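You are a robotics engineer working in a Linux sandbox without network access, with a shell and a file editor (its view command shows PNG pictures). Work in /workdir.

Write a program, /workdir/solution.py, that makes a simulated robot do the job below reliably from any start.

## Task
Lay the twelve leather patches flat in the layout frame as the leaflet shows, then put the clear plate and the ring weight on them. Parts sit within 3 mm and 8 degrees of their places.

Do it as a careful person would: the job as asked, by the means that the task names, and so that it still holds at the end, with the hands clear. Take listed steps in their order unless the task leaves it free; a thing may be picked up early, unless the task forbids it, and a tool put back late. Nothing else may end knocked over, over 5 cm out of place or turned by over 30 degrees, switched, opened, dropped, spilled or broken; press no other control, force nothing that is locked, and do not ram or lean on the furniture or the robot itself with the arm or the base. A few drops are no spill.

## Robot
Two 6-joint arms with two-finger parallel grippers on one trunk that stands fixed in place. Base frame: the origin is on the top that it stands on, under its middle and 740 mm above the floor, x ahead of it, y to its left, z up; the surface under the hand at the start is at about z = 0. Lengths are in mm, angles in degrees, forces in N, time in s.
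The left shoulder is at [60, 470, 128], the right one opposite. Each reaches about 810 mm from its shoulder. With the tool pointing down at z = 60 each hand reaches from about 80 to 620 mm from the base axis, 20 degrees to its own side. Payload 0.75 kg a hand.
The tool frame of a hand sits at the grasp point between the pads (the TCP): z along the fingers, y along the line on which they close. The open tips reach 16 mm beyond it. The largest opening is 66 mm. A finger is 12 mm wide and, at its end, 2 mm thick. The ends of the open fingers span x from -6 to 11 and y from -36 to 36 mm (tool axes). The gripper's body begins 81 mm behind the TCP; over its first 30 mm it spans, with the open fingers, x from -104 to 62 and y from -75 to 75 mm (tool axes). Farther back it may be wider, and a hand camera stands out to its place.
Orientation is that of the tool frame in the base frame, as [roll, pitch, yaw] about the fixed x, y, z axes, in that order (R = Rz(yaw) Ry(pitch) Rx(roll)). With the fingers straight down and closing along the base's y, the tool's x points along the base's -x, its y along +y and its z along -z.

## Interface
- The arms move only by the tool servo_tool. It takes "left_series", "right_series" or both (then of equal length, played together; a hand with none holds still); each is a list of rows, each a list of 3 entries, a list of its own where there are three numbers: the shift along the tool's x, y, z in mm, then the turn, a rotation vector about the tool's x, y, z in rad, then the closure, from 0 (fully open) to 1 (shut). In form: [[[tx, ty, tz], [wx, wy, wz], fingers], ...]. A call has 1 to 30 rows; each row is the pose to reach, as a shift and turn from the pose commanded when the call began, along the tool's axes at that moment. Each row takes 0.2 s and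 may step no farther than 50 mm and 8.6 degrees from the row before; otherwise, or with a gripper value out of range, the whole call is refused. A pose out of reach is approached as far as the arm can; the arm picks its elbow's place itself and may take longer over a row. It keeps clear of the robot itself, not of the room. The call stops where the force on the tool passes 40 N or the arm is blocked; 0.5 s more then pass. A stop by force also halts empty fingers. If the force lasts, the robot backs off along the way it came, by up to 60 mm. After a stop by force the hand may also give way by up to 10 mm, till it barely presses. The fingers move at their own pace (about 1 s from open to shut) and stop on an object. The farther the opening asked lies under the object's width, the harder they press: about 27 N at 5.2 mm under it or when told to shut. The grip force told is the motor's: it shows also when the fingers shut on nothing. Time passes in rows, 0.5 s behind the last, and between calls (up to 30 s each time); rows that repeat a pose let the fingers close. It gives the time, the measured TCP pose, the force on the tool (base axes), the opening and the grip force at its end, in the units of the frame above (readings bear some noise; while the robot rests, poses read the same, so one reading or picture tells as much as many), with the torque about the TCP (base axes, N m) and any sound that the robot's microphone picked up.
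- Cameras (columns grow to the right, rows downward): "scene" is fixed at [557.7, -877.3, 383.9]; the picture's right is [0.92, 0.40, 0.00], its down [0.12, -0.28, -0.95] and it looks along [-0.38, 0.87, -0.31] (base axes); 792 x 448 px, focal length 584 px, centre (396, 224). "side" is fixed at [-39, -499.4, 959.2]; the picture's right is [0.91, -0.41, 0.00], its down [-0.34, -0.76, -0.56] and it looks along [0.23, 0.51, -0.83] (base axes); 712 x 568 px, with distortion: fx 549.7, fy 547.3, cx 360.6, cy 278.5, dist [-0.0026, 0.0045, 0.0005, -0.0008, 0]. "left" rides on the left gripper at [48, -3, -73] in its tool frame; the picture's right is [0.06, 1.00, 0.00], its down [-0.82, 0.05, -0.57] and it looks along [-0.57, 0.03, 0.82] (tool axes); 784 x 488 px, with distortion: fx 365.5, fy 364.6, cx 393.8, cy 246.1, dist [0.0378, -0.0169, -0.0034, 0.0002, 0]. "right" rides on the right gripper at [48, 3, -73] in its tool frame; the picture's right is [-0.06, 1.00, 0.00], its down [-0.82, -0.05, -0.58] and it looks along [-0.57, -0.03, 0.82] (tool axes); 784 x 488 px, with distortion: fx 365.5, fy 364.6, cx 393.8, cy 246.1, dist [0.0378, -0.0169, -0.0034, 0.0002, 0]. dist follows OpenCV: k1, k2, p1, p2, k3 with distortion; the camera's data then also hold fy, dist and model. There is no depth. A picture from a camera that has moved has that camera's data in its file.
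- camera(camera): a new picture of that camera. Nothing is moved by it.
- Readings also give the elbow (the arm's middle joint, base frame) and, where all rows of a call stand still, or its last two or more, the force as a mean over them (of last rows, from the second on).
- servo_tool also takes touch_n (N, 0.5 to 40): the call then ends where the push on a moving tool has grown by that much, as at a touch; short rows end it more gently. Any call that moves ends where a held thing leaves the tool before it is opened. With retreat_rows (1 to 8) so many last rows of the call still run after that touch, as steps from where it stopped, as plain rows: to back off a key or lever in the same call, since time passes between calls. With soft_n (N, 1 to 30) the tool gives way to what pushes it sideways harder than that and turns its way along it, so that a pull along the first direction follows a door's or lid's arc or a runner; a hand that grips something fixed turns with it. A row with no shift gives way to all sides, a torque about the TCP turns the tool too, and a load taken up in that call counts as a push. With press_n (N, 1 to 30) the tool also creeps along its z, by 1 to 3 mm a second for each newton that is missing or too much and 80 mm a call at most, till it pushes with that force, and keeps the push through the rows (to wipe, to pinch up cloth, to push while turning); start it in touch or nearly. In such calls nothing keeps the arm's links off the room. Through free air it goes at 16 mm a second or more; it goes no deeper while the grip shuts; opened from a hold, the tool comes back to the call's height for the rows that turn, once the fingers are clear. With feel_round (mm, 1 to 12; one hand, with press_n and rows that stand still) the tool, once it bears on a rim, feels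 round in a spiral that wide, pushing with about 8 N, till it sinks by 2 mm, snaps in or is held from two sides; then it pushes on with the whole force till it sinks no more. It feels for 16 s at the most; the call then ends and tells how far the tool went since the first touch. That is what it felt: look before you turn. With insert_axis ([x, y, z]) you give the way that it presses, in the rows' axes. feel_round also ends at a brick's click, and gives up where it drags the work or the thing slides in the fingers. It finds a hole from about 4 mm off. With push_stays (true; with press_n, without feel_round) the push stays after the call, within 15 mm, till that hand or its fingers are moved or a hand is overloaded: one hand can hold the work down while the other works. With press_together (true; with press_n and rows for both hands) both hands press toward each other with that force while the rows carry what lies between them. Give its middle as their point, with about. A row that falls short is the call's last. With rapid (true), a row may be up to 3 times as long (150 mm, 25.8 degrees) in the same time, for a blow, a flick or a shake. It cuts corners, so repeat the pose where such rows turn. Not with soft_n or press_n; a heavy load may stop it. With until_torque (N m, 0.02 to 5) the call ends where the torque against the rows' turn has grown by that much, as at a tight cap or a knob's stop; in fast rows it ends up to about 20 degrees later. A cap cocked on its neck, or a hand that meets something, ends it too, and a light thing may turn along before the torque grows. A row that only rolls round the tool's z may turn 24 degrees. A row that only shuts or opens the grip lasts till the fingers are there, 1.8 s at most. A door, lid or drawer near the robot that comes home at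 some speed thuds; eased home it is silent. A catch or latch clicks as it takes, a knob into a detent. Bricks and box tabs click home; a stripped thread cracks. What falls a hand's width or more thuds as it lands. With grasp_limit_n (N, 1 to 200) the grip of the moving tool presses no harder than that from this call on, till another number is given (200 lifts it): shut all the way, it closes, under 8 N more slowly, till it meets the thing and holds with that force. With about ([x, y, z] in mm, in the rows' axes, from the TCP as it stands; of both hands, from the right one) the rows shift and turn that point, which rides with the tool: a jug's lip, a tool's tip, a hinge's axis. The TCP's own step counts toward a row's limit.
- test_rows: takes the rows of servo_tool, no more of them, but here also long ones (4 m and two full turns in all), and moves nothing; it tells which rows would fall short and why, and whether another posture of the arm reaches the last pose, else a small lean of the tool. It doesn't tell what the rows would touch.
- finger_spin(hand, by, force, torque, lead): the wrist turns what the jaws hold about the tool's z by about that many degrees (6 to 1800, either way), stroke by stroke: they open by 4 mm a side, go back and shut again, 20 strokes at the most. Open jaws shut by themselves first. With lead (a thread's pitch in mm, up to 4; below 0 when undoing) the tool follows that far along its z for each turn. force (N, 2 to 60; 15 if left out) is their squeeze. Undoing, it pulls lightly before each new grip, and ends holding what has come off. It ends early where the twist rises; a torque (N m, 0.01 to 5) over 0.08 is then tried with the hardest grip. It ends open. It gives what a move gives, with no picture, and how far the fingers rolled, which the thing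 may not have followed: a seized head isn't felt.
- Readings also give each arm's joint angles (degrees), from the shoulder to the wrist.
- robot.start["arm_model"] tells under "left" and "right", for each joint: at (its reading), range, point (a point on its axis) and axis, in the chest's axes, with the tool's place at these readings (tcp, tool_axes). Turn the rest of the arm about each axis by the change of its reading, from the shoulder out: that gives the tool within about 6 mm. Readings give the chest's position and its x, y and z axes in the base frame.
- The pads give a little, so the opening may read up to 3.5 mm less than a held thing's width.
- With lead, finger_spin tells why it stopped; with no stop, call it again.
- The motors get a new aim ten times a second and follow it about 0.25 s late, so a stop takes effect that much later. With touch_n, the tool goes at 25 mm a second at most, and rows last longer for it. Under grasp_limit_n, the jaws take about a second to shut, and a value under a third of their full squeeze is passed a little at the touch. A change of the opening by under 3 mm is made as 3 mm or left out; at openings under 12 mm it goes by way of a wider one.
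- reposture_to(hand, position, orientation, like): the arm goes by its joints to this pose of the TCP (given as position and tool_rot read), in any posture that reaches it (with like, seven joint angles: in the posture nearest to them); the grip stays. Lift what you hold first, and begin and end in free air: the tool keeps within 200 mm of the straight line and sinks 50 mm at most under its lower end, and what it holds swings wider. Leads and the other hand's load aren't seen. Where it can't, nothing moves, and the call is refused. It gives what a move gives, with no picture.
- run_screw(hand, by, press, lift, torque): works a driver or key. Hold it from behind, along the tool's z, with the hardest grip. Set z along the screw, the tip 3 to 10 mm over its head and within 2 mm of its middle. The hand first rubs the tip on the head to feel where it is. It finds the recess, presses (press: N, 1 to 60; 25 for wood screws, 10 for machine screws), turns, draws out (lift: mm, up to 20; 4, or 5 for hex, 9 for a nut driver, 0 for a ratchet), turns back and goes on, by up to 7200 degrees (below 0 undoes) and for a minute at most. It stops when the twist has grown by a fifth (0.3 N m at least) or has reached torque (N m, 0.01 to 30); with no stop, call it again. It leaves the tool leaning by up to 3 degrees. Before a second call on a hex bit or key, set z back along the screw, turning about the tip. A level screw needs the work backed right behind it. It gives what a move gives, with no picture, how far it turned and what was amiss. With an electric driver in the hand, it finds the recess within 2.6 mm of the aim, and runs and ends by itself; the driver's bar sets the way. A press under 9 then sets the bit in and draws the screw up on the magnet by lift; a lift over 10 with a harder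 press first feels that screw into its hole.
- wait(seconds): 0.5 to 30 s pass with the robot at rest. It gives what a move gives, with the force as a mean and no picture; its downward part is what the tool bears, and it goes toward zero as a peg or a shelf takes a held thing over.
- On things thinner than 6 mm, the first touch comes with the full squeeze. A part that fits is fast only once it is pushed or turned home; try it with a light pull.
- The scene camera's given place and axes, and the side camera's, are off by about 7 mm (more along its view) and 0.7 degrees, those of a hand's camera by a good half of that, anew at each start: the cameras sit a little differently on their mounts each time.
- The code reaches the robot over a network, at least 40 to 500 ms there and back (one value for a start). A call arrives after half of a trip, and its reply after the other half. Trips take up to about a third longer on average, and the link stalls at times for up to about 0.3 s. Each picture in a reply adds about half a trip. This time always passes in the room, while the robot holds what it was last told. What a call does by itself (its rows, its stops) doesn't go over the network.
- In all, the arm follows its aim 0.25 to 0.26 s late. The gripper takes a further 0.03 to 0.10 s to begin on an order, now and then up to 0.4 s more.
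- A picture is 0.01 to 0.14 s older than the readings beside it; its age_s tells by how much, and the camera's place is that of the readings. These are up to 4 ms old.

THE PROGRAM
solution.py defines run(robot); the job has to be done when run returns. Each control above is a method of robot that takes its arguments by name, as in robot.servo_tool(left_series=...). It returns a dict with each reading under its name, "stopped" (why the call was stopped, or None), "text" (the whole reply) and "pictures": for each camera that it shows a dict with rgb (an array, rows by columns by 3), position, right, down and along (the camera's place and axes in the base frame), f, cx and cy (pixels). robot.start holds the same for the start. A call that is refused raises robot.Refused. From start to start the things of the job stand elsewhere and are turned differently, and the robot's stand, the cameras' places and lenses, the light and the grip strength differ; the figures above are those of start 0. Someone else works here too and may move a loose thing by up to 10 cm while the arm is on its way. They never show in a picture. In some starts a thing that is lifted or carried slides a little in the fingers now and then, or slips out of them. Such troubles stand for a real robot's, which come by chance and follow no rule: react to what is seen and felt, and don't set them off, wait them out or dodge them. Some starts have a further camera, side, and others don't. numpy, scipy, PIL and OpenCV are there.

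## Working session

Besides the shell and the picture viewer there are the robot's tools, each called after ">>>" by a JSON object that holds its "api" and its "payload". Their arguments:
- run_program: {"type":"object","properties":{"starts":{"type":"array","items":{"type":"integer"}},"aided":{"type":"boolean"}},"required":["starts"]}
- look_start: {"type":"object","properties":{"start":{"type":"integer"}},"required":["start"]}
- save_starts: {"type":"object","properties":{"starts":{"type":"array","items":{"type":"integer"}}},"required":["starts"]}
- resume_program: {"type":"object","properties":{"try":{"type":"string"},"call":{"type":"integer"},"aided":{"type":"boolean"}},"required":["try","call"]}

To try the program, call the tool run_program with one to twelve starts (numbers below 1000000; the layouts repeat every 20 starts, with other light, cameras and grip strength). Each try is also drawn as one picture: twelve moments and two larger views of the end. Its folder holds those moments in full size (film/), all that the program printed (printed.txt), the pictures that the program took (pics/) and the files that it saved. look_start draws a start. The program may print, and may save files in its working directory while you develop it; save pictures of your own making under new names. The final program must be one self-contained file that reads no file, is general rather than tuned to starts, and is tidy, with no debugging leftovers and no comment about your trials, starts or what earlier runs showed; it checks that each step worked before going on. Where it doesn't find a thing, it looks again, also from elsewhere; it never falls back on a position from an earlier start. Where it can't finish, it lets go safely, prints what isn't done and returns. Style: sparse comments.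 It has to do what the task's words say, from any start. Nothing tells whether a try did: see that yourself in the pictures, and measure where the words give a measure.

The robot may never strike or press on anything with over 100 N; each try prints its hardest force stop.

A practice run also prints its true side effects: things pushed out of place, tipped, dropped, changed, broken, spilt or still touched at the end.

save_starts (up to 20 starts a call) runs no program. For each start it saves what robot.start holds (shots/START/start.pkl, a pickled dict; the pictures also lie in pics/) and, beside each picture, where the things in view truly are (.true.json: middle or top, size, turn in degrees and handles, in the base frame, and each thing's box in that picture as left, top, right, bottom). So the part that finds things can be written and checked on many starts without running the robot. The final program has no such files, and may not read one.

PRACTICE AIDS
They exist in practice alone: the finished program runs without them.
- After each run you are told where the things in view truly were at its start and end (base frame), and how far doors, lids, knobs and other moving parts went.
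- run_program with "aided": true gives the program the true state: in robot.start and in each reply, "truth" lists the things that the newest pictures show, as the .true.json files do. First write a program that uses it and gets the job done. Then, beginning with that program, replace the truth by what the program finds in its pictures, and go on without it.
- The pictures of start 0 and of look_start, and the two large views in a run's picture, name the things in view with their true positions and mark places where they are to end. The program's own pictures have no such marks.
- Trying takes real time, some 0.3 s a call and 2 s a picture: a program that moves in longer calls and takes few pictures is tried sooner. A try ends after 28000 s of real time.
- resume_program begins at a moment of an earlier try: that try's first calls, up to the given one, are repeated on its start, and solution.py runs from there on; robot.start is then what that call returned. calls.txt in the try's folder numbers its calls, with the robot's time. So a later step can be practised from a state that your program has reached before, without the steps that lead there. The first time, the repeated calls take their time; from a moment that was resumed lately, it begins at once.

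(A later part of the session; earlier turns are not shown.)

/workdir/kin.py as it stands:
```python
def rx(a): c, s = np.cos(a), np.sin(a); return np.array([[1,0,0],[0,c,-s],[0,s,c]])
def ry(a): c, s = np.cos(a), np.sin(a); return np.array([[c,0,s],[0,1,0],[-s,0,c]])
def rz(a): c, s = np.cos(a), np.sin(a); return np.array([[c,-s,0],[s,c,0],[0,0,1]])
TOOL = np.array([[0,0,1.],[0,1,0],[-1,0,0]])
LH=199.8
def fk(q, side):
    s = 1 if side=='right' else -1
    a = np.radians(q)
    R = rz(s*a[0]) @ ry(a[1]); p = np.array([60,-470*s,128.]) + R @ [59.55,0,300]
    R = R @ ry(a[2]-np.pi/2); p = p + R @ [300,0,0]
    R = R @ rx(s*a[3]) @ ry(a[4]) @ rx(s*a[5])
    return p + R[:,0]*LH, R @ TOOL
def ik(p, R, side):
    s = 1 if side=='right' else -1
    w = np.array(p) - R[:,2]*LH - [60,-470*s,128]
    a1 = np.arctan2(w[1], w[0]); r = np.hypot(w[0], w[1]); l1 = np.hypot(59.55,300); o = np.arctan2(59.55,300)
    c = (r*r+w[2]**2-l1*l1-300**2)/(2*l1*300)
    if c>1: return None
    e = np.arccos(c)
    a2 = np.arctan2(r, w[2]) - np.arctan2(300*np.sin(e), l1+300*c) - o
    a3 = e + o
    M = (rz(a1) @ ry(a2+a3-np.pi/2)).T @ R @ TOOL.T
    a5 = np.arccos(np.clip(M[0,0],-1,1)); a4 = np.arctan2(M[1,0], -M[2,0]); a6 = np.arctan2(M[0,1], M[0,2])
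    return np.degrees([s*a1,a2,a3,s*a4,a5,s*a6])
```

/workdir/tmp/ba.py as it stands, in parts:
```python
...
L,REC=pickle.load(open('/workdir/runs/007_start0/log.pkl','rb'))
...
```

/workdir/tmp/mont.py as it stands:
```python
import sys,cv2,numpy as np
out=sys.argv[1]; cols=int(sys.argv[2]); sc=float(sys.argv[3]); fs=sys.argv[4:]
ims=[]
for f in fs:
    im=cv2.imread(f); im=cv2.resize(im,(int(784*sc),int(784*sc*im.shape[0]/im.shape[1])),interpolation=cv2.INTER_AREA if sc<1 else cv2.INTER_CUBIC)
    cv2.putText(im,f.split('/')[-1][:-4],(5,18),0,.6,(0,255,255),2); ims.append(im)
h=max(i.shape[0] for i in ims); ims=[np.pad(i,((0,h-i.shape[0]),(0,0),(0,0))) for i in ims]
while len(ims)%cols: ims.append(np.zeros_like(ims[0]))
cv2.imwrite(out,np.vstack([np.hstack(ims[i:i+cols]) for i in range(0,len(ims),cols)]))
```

View /workdir/tmp/a.jpg

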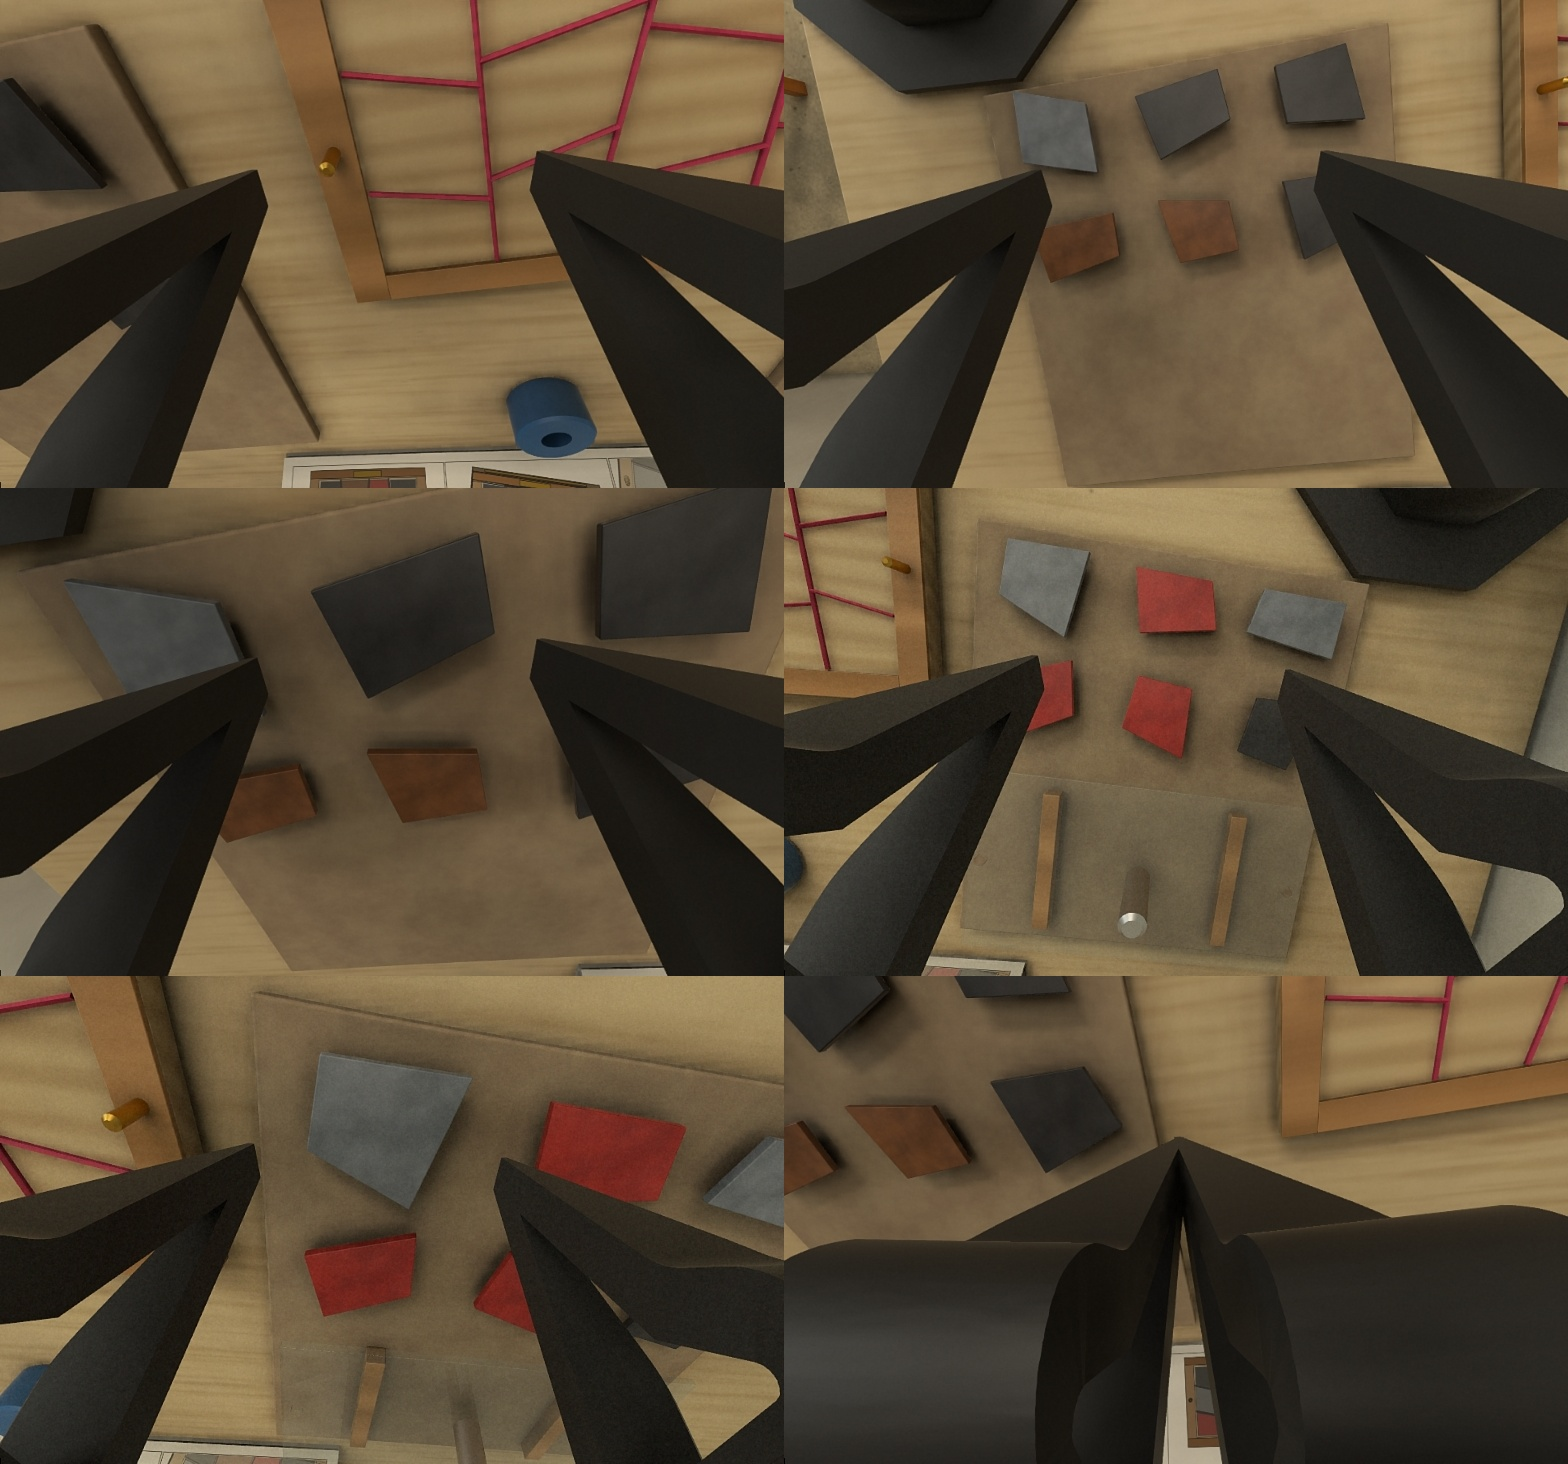

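```bash
cd /workdir; cat > tmp/v1.py <<'E'
__name__='x'; exec(open('/workdir/tmp/ba.py').read())
g=lambda im:(255*(im/255.)**.55).astype(np.uint8)
ims=[g(L[i]['pic']['rgb'][:,:,::-1]) for i in (33,34,76,77)]
cv2.imwrite('/workdir/tmp/a.jpg',np.vstack([np.hstack(ims[i:i+2]) for i in range(0,4,2)]))
for i in (33,34,76,77): print(L[i]['p'],L[i]['q'],L[i]['w'])
im=g(L[2]['pic']['rgb'][:,:,::-1]); a=cv2.resize(im[140:250,190:300],None,fx=6,fy=6,interpolation=cv2.INTER_CUBIC); b=cv2.resize(im[130:240,500:610],None,fx=6,fy=6,interpolation=cv2.INTER_CUBIC)
cv2.imwrite('/workdir/tmp/b.jpg',np.hstack([a,b]))
E
python3 tmp/v1.py
```

```text
[ 250.2 -151.7  150.2] [ 59.08   4.03 100.07   0.12  76.09  58.94] 45.9
[ 250.7 -152.1  150.1] [ 59.16   3.89 100.27  -0.23  75.83  59.22] 25.9
[250.9 150.8 149.4] [ 59.27   4.2  100.01  -0.28  75.86  59.24] 45.9
[250.7 151.2 149.2] [ 59.21   4.16 100.1   -0.19  75.86  59.16] 25.9
```

View /workdir/tmp/a.jpg

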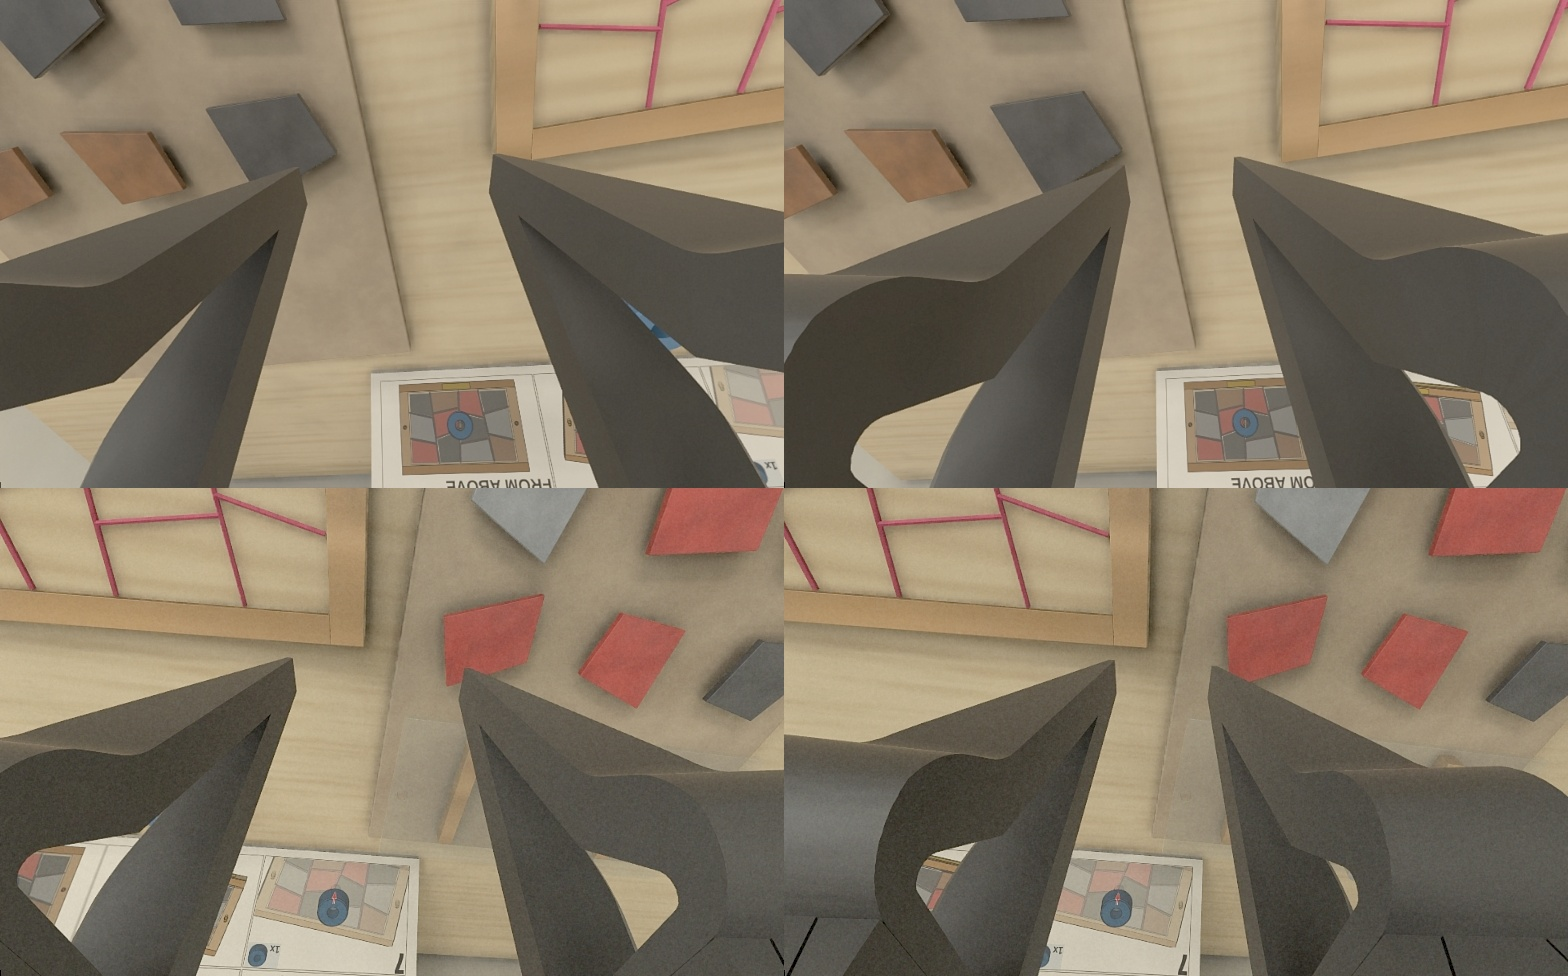

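View /workdir/tmp/b.jpg

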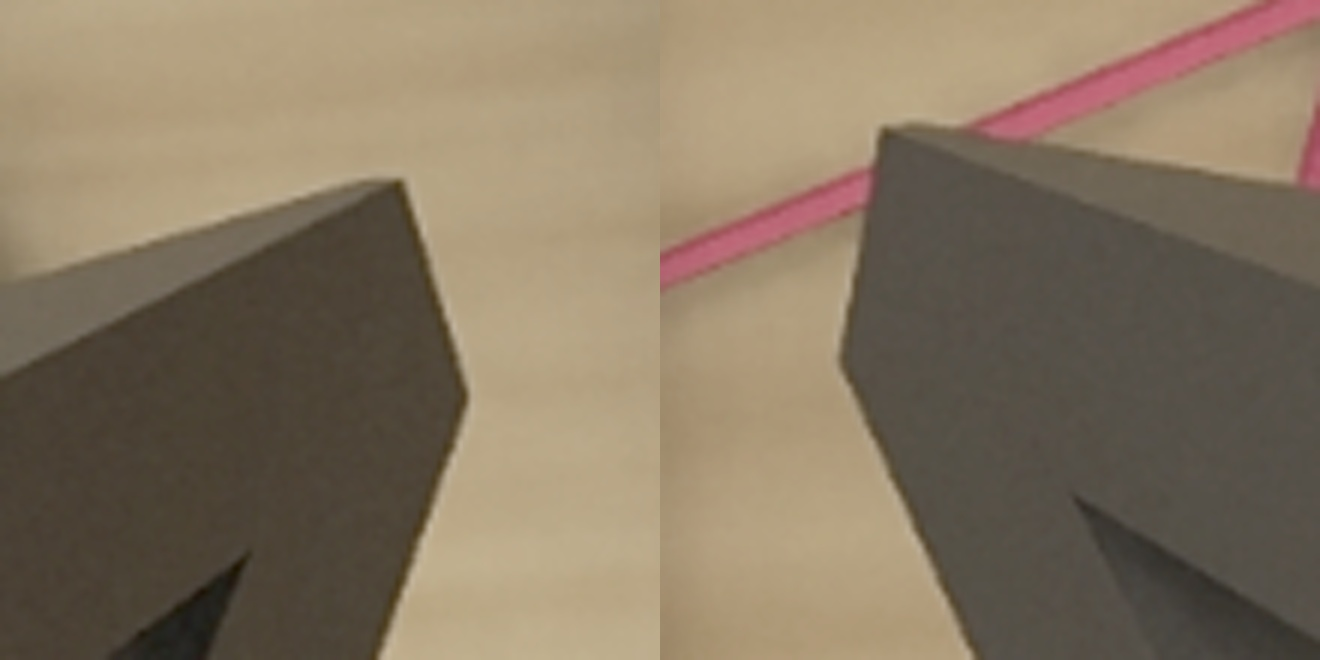

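```bash
cd /workdir; grep -n -i -B3 -A3 "block\|stop" runs/007_start0/printed.txt | cut -c1-400 | tail -60; cat > tmp/v1.py <<'E'
import json,glob,numpy as np,pickle
for s in range(20):
    T={}
    st=pickle.load(open(f'/workdir/shots/{s}/start.pkl','rb'))
    for f in glob.glob(f'/workdir/shots/{s}/pics/*.true.json'):
        for t in json.load(open(f))['things']: T[(t['name'],tuple(t['centre']))]=t
    T=list(T.values())
    P=np.array([t['centre'] for t in T if t['name']=='leather patch'])
    r=np.hypot(P[:,0]-60,abs(P[:,1])-470)
    o=lambda n:[ (*t['centre'][:2],t['yaw'],t['foot_top_z'][0]) for t in T if t['name']==n]
    print(s,len(P),'rmin L',r[P[:,1]>0].min().round(),'R',r[P[:,1]<0].min().round(),o('layout frame'),o('pressing plate'),o('ring weight'),st['left_position'],st['right_position'],st['chest position'])
E
python3 tmp/v1.py
```

```text
60-left [256.  -7.  80.] [-3.2  1.3 -5.7] [-1.4 -0.4  0.2]
61-left [256.  53.  80.] [  2.4 -53.7   1. ] [  4.5 -53.    1.6] [  7.  -51.8   1.7] [  8.2 -51.2   2.1]
62-left [256.  53. 130.] [ 10.1 -50.2 -47.4] [ 14.6 -48.4 -47.2] [ 16.3 -47.4 -46.7] [ 19.7 -45.  -49.6]
63:stopped in row 6 (left hand): the force on the tool passed its limit at 46 N (the readings are from after the stop); the commanded pose is now the measured one
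64-left [256.  -7. 130.] [ 25.   40.2 -93.8] [ 37.7  44.7 -87.7] [ -3.5  -1.5 -11.2] [-0.8  1.  -3.4]
65-left [206.  -7. 130.] [ 1.2 -0.4  0.8]
66-left [136.  -7.  80.] [0.9 0.9 1.8] [ 0.3 -0.4 -0.3]
--
88-left [255.  300.5 189. ] [-0.9  2.  -1.7] [-1.1  2.9 -1.6] [-0.1 -0.7  0.7]
89-left [195. 213.  79.] [-0.9 -6.9  5.7] [-2.1 -1.4 -0.6] [-0.3 -0.3 -1.4]
90-left [276. 299.  79.] [-4.2  1.5 -2.5] [ 1.1  0.5 -0.7]
91:stopped in row 1 (left hand): the arm was blocked (upper arm on something outside); the commanded pose is now the measured one
92:stopped in row 1 (left hand): the arm was blocked (upper arm on something outside); the commanded pose is now the measured one
93-left [198. 387.  79.] [ 1.6  0.9 -2.3] [-1.4  4.3 -5.6] [-0.2  3.1 -4.2] [ 0.   3.2 -4.1]
94-left [273. 215.  79.] [-2.3  3.3 -7.1] [-0.1 -0.4 -3.9] [ 1.  -0.6  0.6]
95-left [273. 386.  79.] [-0.2 -3.3  0.2] [-0.5  1.7  0.3]
0 12 rmin L 161.0 R 157.0 [(256.0, -7.0, -89.0, 0.0)] [(397.0, 296.0, -92.0, 21.0)] [(424.0, 11.0, 12.0, 0.0)] [306.6, 390.4, 316.7] [299.2, -470.0, 205.3] [0.1, 0.0, 127.9]
1 12 rmin L 194.0 R 242.0 [(336.0, 46.0, -88.0, 0.0)] [(454.0, 355.0, -89.0, 21.0)] [(122.0, -6.0, 85.0, 0.0)] [284.3, 307.6, 358.1] [290.0, 3.4, 225.6] [0.1, -0.2, 128.1]
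2 12 rmin L 200.0 R 206.0 [(287.0, 13.0, -99.0, 0.0)] [(446.0, 308.0, -94.0, 21.0)] [(451.0, -86.0, -177.0, 0.0)] [376.5, 416.8, 306.2] [395.9, -469.4, 204.5] [0.0, -0.1, 128.1]
3 12 rmin L 190.0 R 228.0 [(338.0, 63.0, -102.0, 0.0)] [(451.0, 369.0, -90.0, 21.0)] [(483.0, -185.0, 143.0, 9.0)] [339.8, 477.7, 344.8] [395.9, -470.2, 204.4] [0.2, 0.0, 128.3]
4 12 rmin L 188.0 R 213.0 [(285.0, 71.0, -91.0, 0.0)] [(447.0, 352.0, -90.0, 21.0)] [(478.0, -227.0, -35.0, 9.0)] [324.0, 347.9, 327.7] [290.1, 3.5, 224.8] [-0.0, -0.2, 128.1]
5 12 rmin L 196.0 R 187.0 [(285.0, 9.0, -109.0, 0.0)] [(451.0, 329.0, -90.0, 21.0)] [(402.0, -300.0, 8.0, 9.0)] [325.4, 469.9, 309.8] [395.9, -469.4, 204.8] [0.0, -0.0, 128.0]
6 12 rmin L 147.0 R 185.0 [(240.0, 54.0, -95.0, 0.0)] [(403.0, 346.0, -91.0, 21.0)] [(342.0, -158.0, -21.0, 9.0)] [328.1, 382.6, 333.1] [299.3, -470.2, 205.8] [-0.1, 0.0, 128.1]
7 12 rmin L 188.0 R 220.0 [(330.0, 50.0, -97.0, 0.0)] [(447.0, 352.0, -90.0, 21.0)] [(438.0, -344.0, 125.0, 9.0)] [274.5, 351.1, 283.2] [395.7, -470.6, 204.4] [0.1, 0.0, 127.9]
8 12 rmin L 188.0 R 223.0 [(291.0, 62.0, -95.0, 0.0)] [(447.0, 352.0, -90.0, 21.0)] [(373.0, -364.0, -139.0, 9.0)] [314.0, 485.0, 271.6] [290.2, 0.5, 225.0] [0.0, 0.2, 128.0]
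9 12 rmin L 188.0 R 226.0 [(336.0, 72.0, -90.0, 0.0)] [(447.0, 352.0, -90.0, 21.0)] [(446.0, -184.0, 6.0, 9.0)] [285.4, 388.8, 276.4] [289.7, 2.4, 224.1] [0.1, -0.1, 127.9]
10 12 rmin L 188.0 R 221.0 [(339.0, 32.0, -91.0, 0.0)] [(451.0, 365.0, -89.0, 21.0)] [(499.0, -233.0, -5.0, 9.0)] [286.6, 426.9, 355.3] [395.9, -470.1, 204.3] [-0.1, -0.0, 127.8]
11 12 rmin L 188.0 R 219.0 [(318.0, 66.0, -94.0, 0.0)] [(447.0, 352.0, -90.0, 21.0)] [(438.0, -321.0, -98.0, 9.0)] [345.0, 431.5, 273.9] [290.8, 2.2, 228.1] [0.2, -0.0, 127.9]
12 12 rmin L 203.0 R 192.0 [(297.0, 17.0, -95.0, 0.0)] [(447.0, 302.0, -90.0, 21.0)] [(485.0, -193.0, 142.0, 9.0)] [370.6, 339.2, 255.1] [288.7, -18.6, 224.8] [0.0, 0.1, 127.9]
13 12 rmin L 192.0 R 223.0 [(336.0, 59.0, -98.0, 0.0)] [(455.0, 367.0, -89.0, 21.0)] [(398.0, -273.0, 84.0, 9.0)] [275.7, 428.9, 341.2] [290.2, 0.2, 224.2] [-0.0, -0.1, 128.0]
14 12 rmin L 188.0 R 230.0 [(330.0, 64.0, -91.0, 0.0)] [(447.0, 352.0, -90.0, 21.0)] [(431.0, -148.0, 60.0, 9.0)] [312.6, 441.4, 322.7] [395.7, -469.5, 204.5] [-0.0, -0.0, 128.0]
15 12 rmin L 188.0 R 205.0 [(298.0, 52.0, -89.0, 0.0)] [(447.0, 352.0, -90.0, 21.0)] [(397.0, -350.0, 165.0, 9.0)] [274.2, 316.6, 340.8] [395.7, -470.0, 204.7] [0.1, 0.0, 128.0]
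16 12 rmin L 143.0 R 200.0 [(285.0, 42.0, -93.0, 0.0)] [(398.0, 358.0, -94.0, 21.0)] [(441.0, -260.0, -41.0, 9.0)] [305.8, 373.4, 251.7] [289.8, 2.7, 224.2] [0.1, -0.0, 128.1]
17 12 rmin L 189.0 R 212.0 [(287.0, 57.0, -91.0, 0.0)] [(447.0, 355.0, -92.0, 21.0)] [(454.0, 26.0, 41.0, 0.0)] [366.8, 410.4, 249.1] [395.8, -470.1, 204.8] [-0.1, -0.1, 128.0]
18 12 rmin L 202.0 R 185.0 [(316.0, 6.0, -89.0, 0.0)] [(448.0, 307.0, -94.0, 21.0)] [(475.0, -106.0, -145.0, 0.0)] [303.2, 289.0, 272.6] [395.6, -470.3, 204.3] [0.0, 0.0, 127.8]
19 12 rmin L 188.0 R 222.0 [(298.0, 41.0, -90.0, 0.0)] [(447.0, 352.0, -90.0, 21.0)] [(427.0, -301.0, 61.0, 9.0)] [347.1, 360.4, 299.8] [395.9, -470.3, 204.3] [0.2, -0.1, 128.1]
```

```bash
cd /workdir; python3 tmp/mont.py tmp/a.jpg 2 1.0 shots/0/pics/000_side.png shots/0/pics/000_scene.png shots/16/pics/000_side.png shots/16/pics/000_scene.png shots/1/pics/000_side.png shots/1/pics/000_scene.png; ls runs/007_start0/film; python3 - <<'E'
import pickle,numpy as np
np.set_printoptions(precision=1,suppress=True,linewidth=200)
L,R=pickle.load(open('/workdir/runs/007_start0/log.pkl','rb'))
for i,r in enumerate(R):
    if r['side']=='left' and r['q'][1]<-20 or r['stopped']: print(i,r['t'],r['q0'],r['qs'][-1],r['q'],r['f'],r['stopped'])
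E
```

```text
00_0s.png
01_17s.png
02_36s.png
03_63s.png
04_79s.png
05_95s.png
06_114s.png
07_138s.png
08_163s.png
09_205s.png
10_240s.png
11_280s.png
138 189.2 [ 65.9  41.2  65.1  -6.6  85.8 151.3] [   70.7   -28.4   118.7   -20.3   120.6 -1437.2] [ 69.4  43.9  61.5 -19.6  90.9 147.9] [ 3.9 -3.6  7.4] stopped in row 6 (left hand): the force on the tool passed its limit at 46 N (the readings are from after the stop); the commanded pose is now the measured one
197 262.7 [ 37.9  -7.5 128.6   0.4  59.1  38.2] [ 30.6 -30.7 147.2  -1.8  64.3  31. ] [ 30.2 -30.2 148.2   0.3  63.   30. ] [ 5.7 -3.9 -1.9] None
198 263.9 [ 30.2 -30.2 148.2   0.3  63.   30. ] [ 31.5 -32.1 147.6  -2.1  64.3  32. ] [ 30.  -30.3 148.9  -0.   63.   31.4] [1.2 0.2 0.2] stopped in row 1 (left hand): the arm was blocked (upper arm on something outside); the commanded pose is now the measured one
199 264.7 [ 30.  -30.3 148.9  -0.   63.   31.4] [ 31.  -31.6 148.2   0.1  63.1  31. ] [ 30.1 -30.3 148.7   0.   63.   31.6] [ 4.8  2.7 -3.4] None
200 265.3 [ 30.1 -30.3 148.7   0.   63.   31.6] [ 32.  -32.9 148.1  -0.   63.1  30.4] [ 30.  -30.3 148.6   0.   63.   31.8] [ 1.1  0.1 -0.3] stopped in row 1 (left hand): the arm was blocked (upper arm on something outside); the commanded pose is now the measured one
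```

View /workdir/tmp/a.jpg

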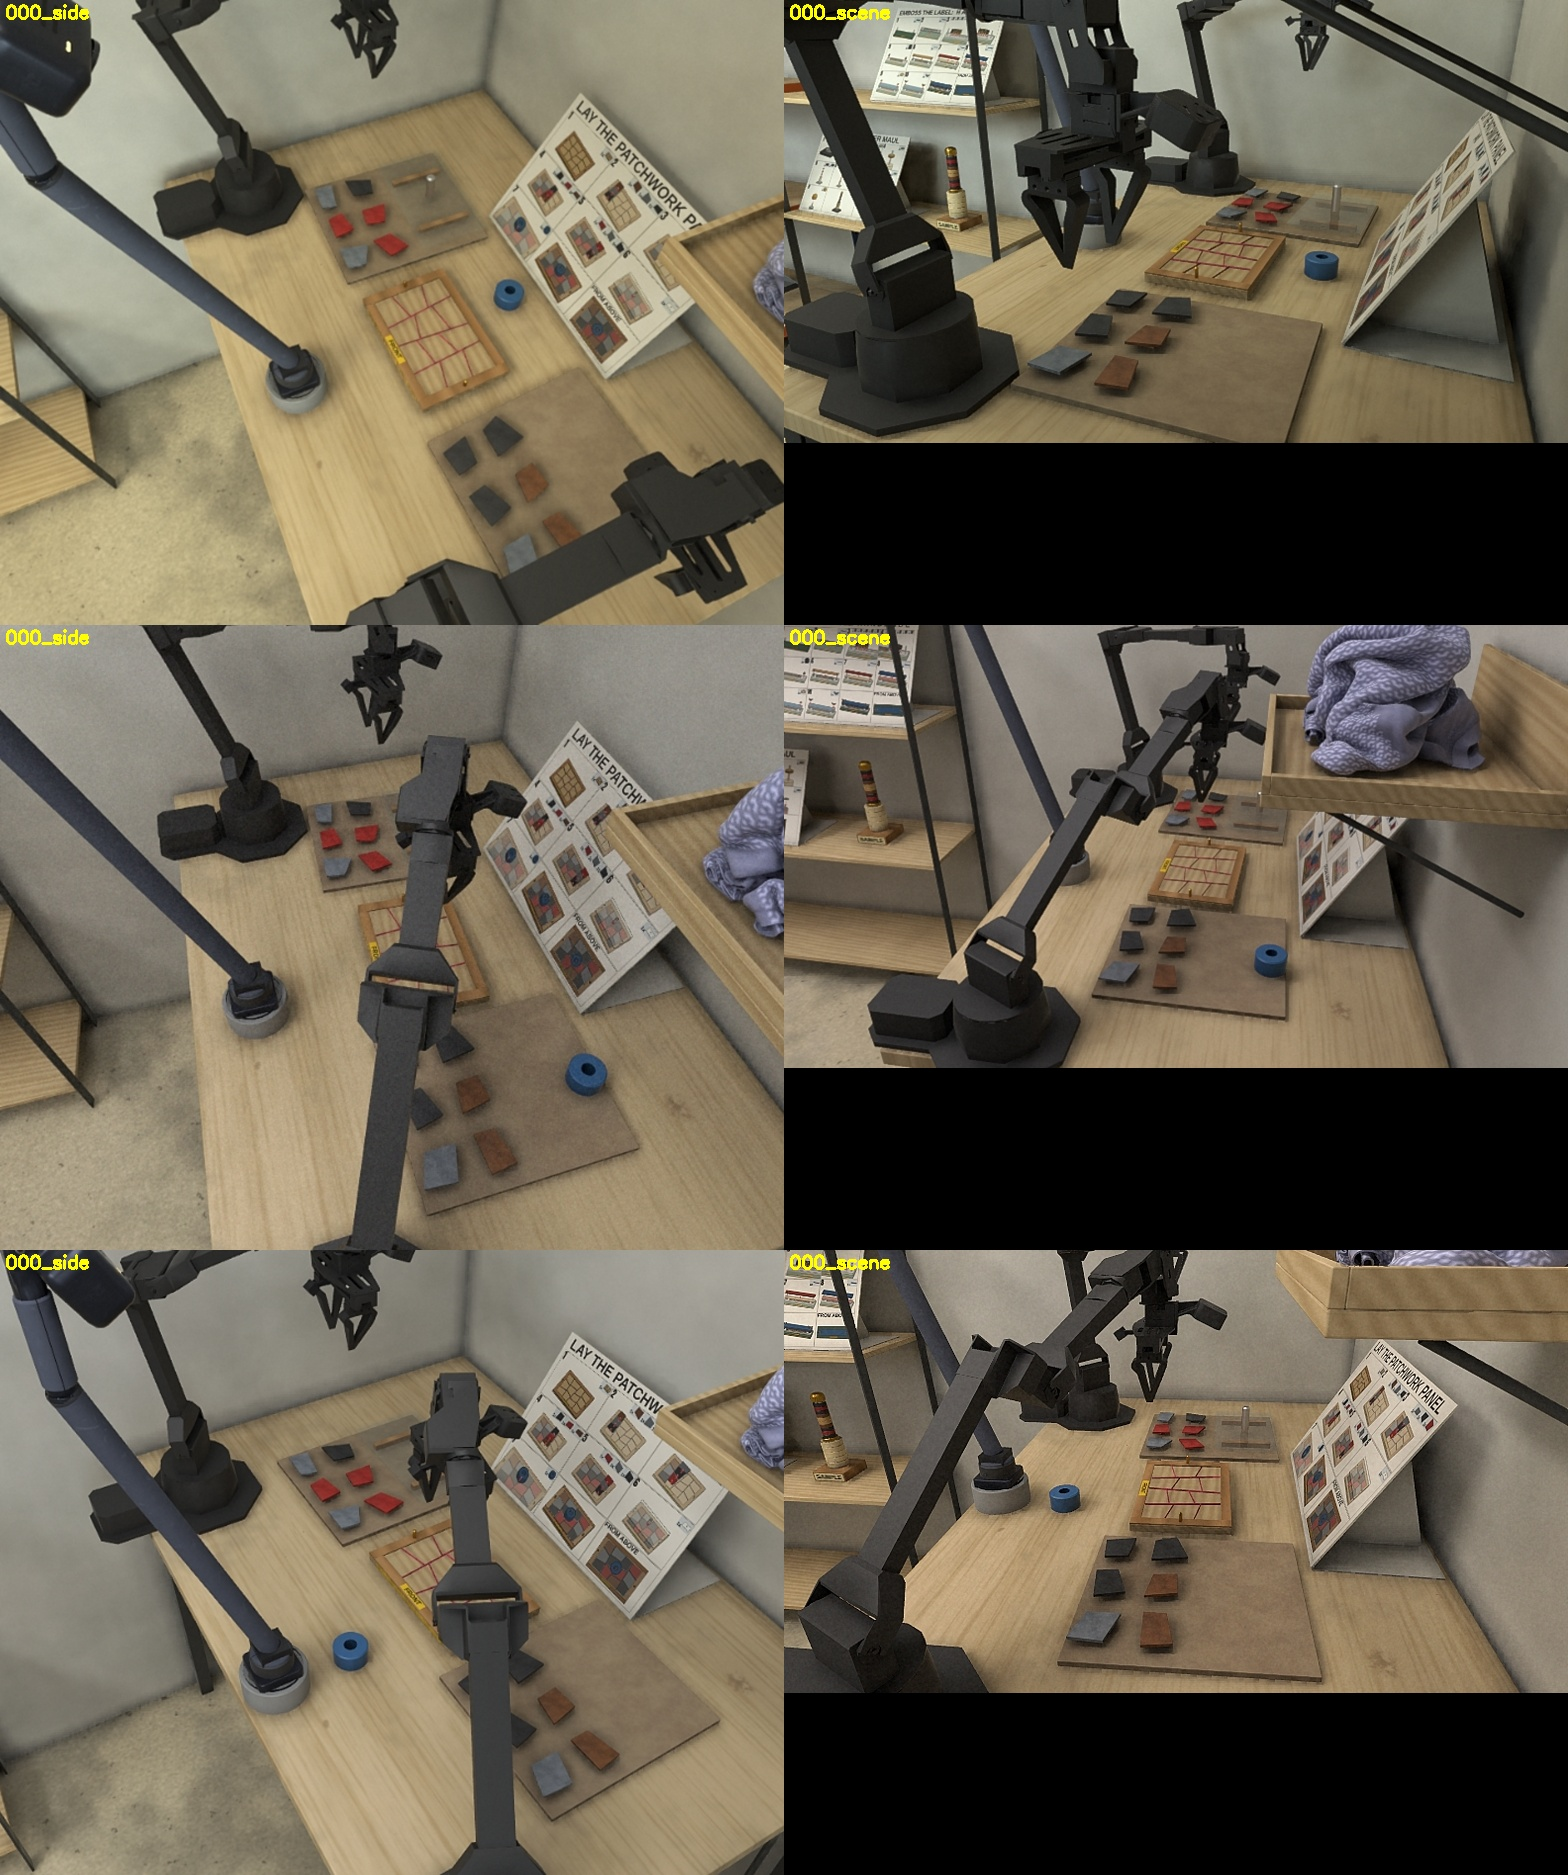

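```bash
cd /workdir; cat > tmp/v1.py <<'E'
import json,glob,numpy as np,pickle,cv2
ims=[]
for s in range(20):
    st=pickle.load(open(f'/workdir/shots/{s}/start.pkl','rb')); c=st['pictures']['side']
    R=np.array([c['right'],c['down'],c['along']]); xs=np.arange(-100,800,3.); ys=np.arange(720,200,-3.)
    P=np.stack([*np.meshgrid(xs,ys),np.zeros((len(ys),len(xs)))],-1); Q=(P-c['position'])@R.T
    u=(Q[...,0]/Q[...,2]*c['f']+c['cx']).astype(np.float32); v=(Q[...,1]/Q[...,2]*c.get('fy',c['f'])+c['cy']).astype(np.float32)
    im=cv2.remap(c['rgb'][:,:,::-1].copy(),u,v,1)
    for y in (550,600,650): cv2.line(im,(100,int((720-y)/3)),(130,int((720-y)/3)),(0,0,255))
    cv2.putText(im,str(s),(5,18),0,.6,(0,255,255),2); ims.append(im)
cv2.imwrite('/workdir/tmp/a.jpg',np.vstack([np.hstack(ims[i:i+5]) for i in range(0,20,5)]))
E
python3 tmp/v1.py
```

```text
(no output)
```

View /workdir/tmp/a.jpg

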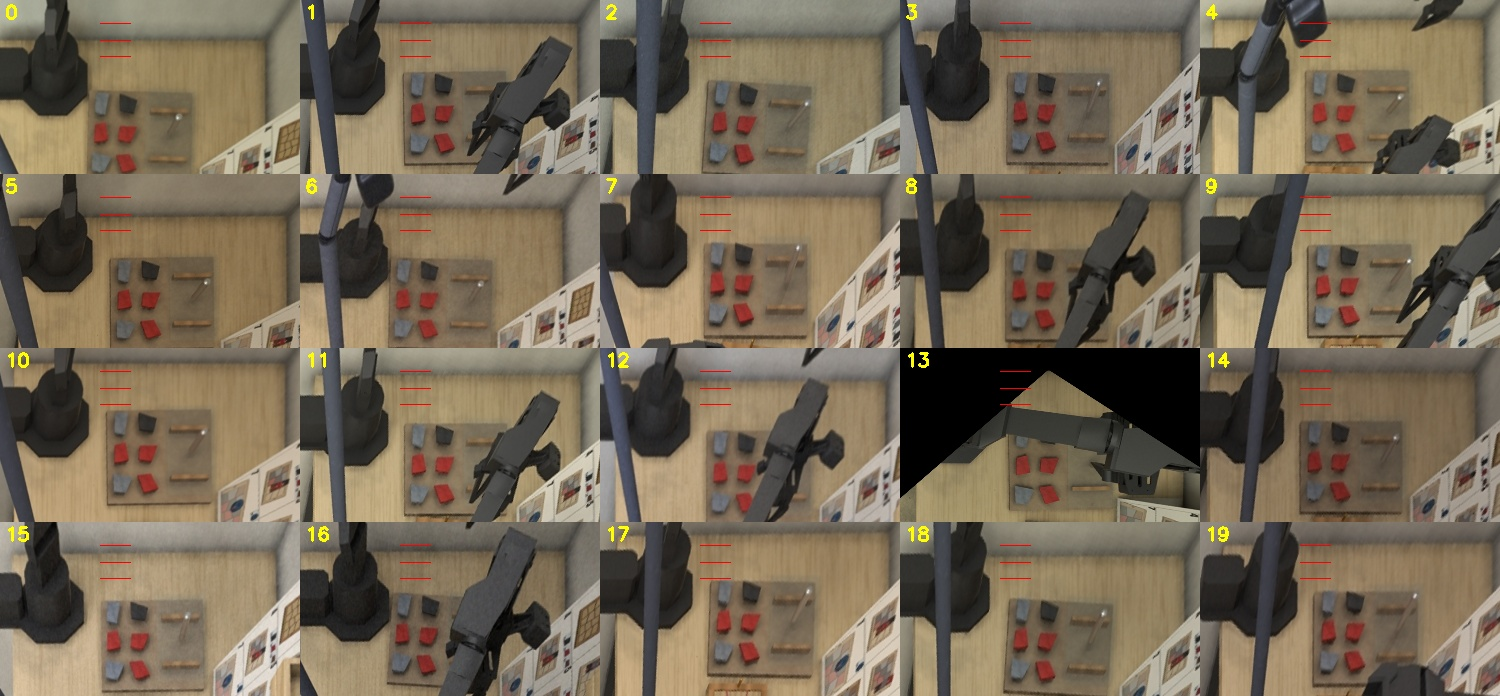

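```bash
cd /workdir; python3 tmp/mont.py tmp/a.jpg 3 .66 shots/{13,10,12,18,3,7}/pics/000_side.png shots/{13,10,12,18,3,7}/pics/000_scene.png
```

```text
(no output)
```

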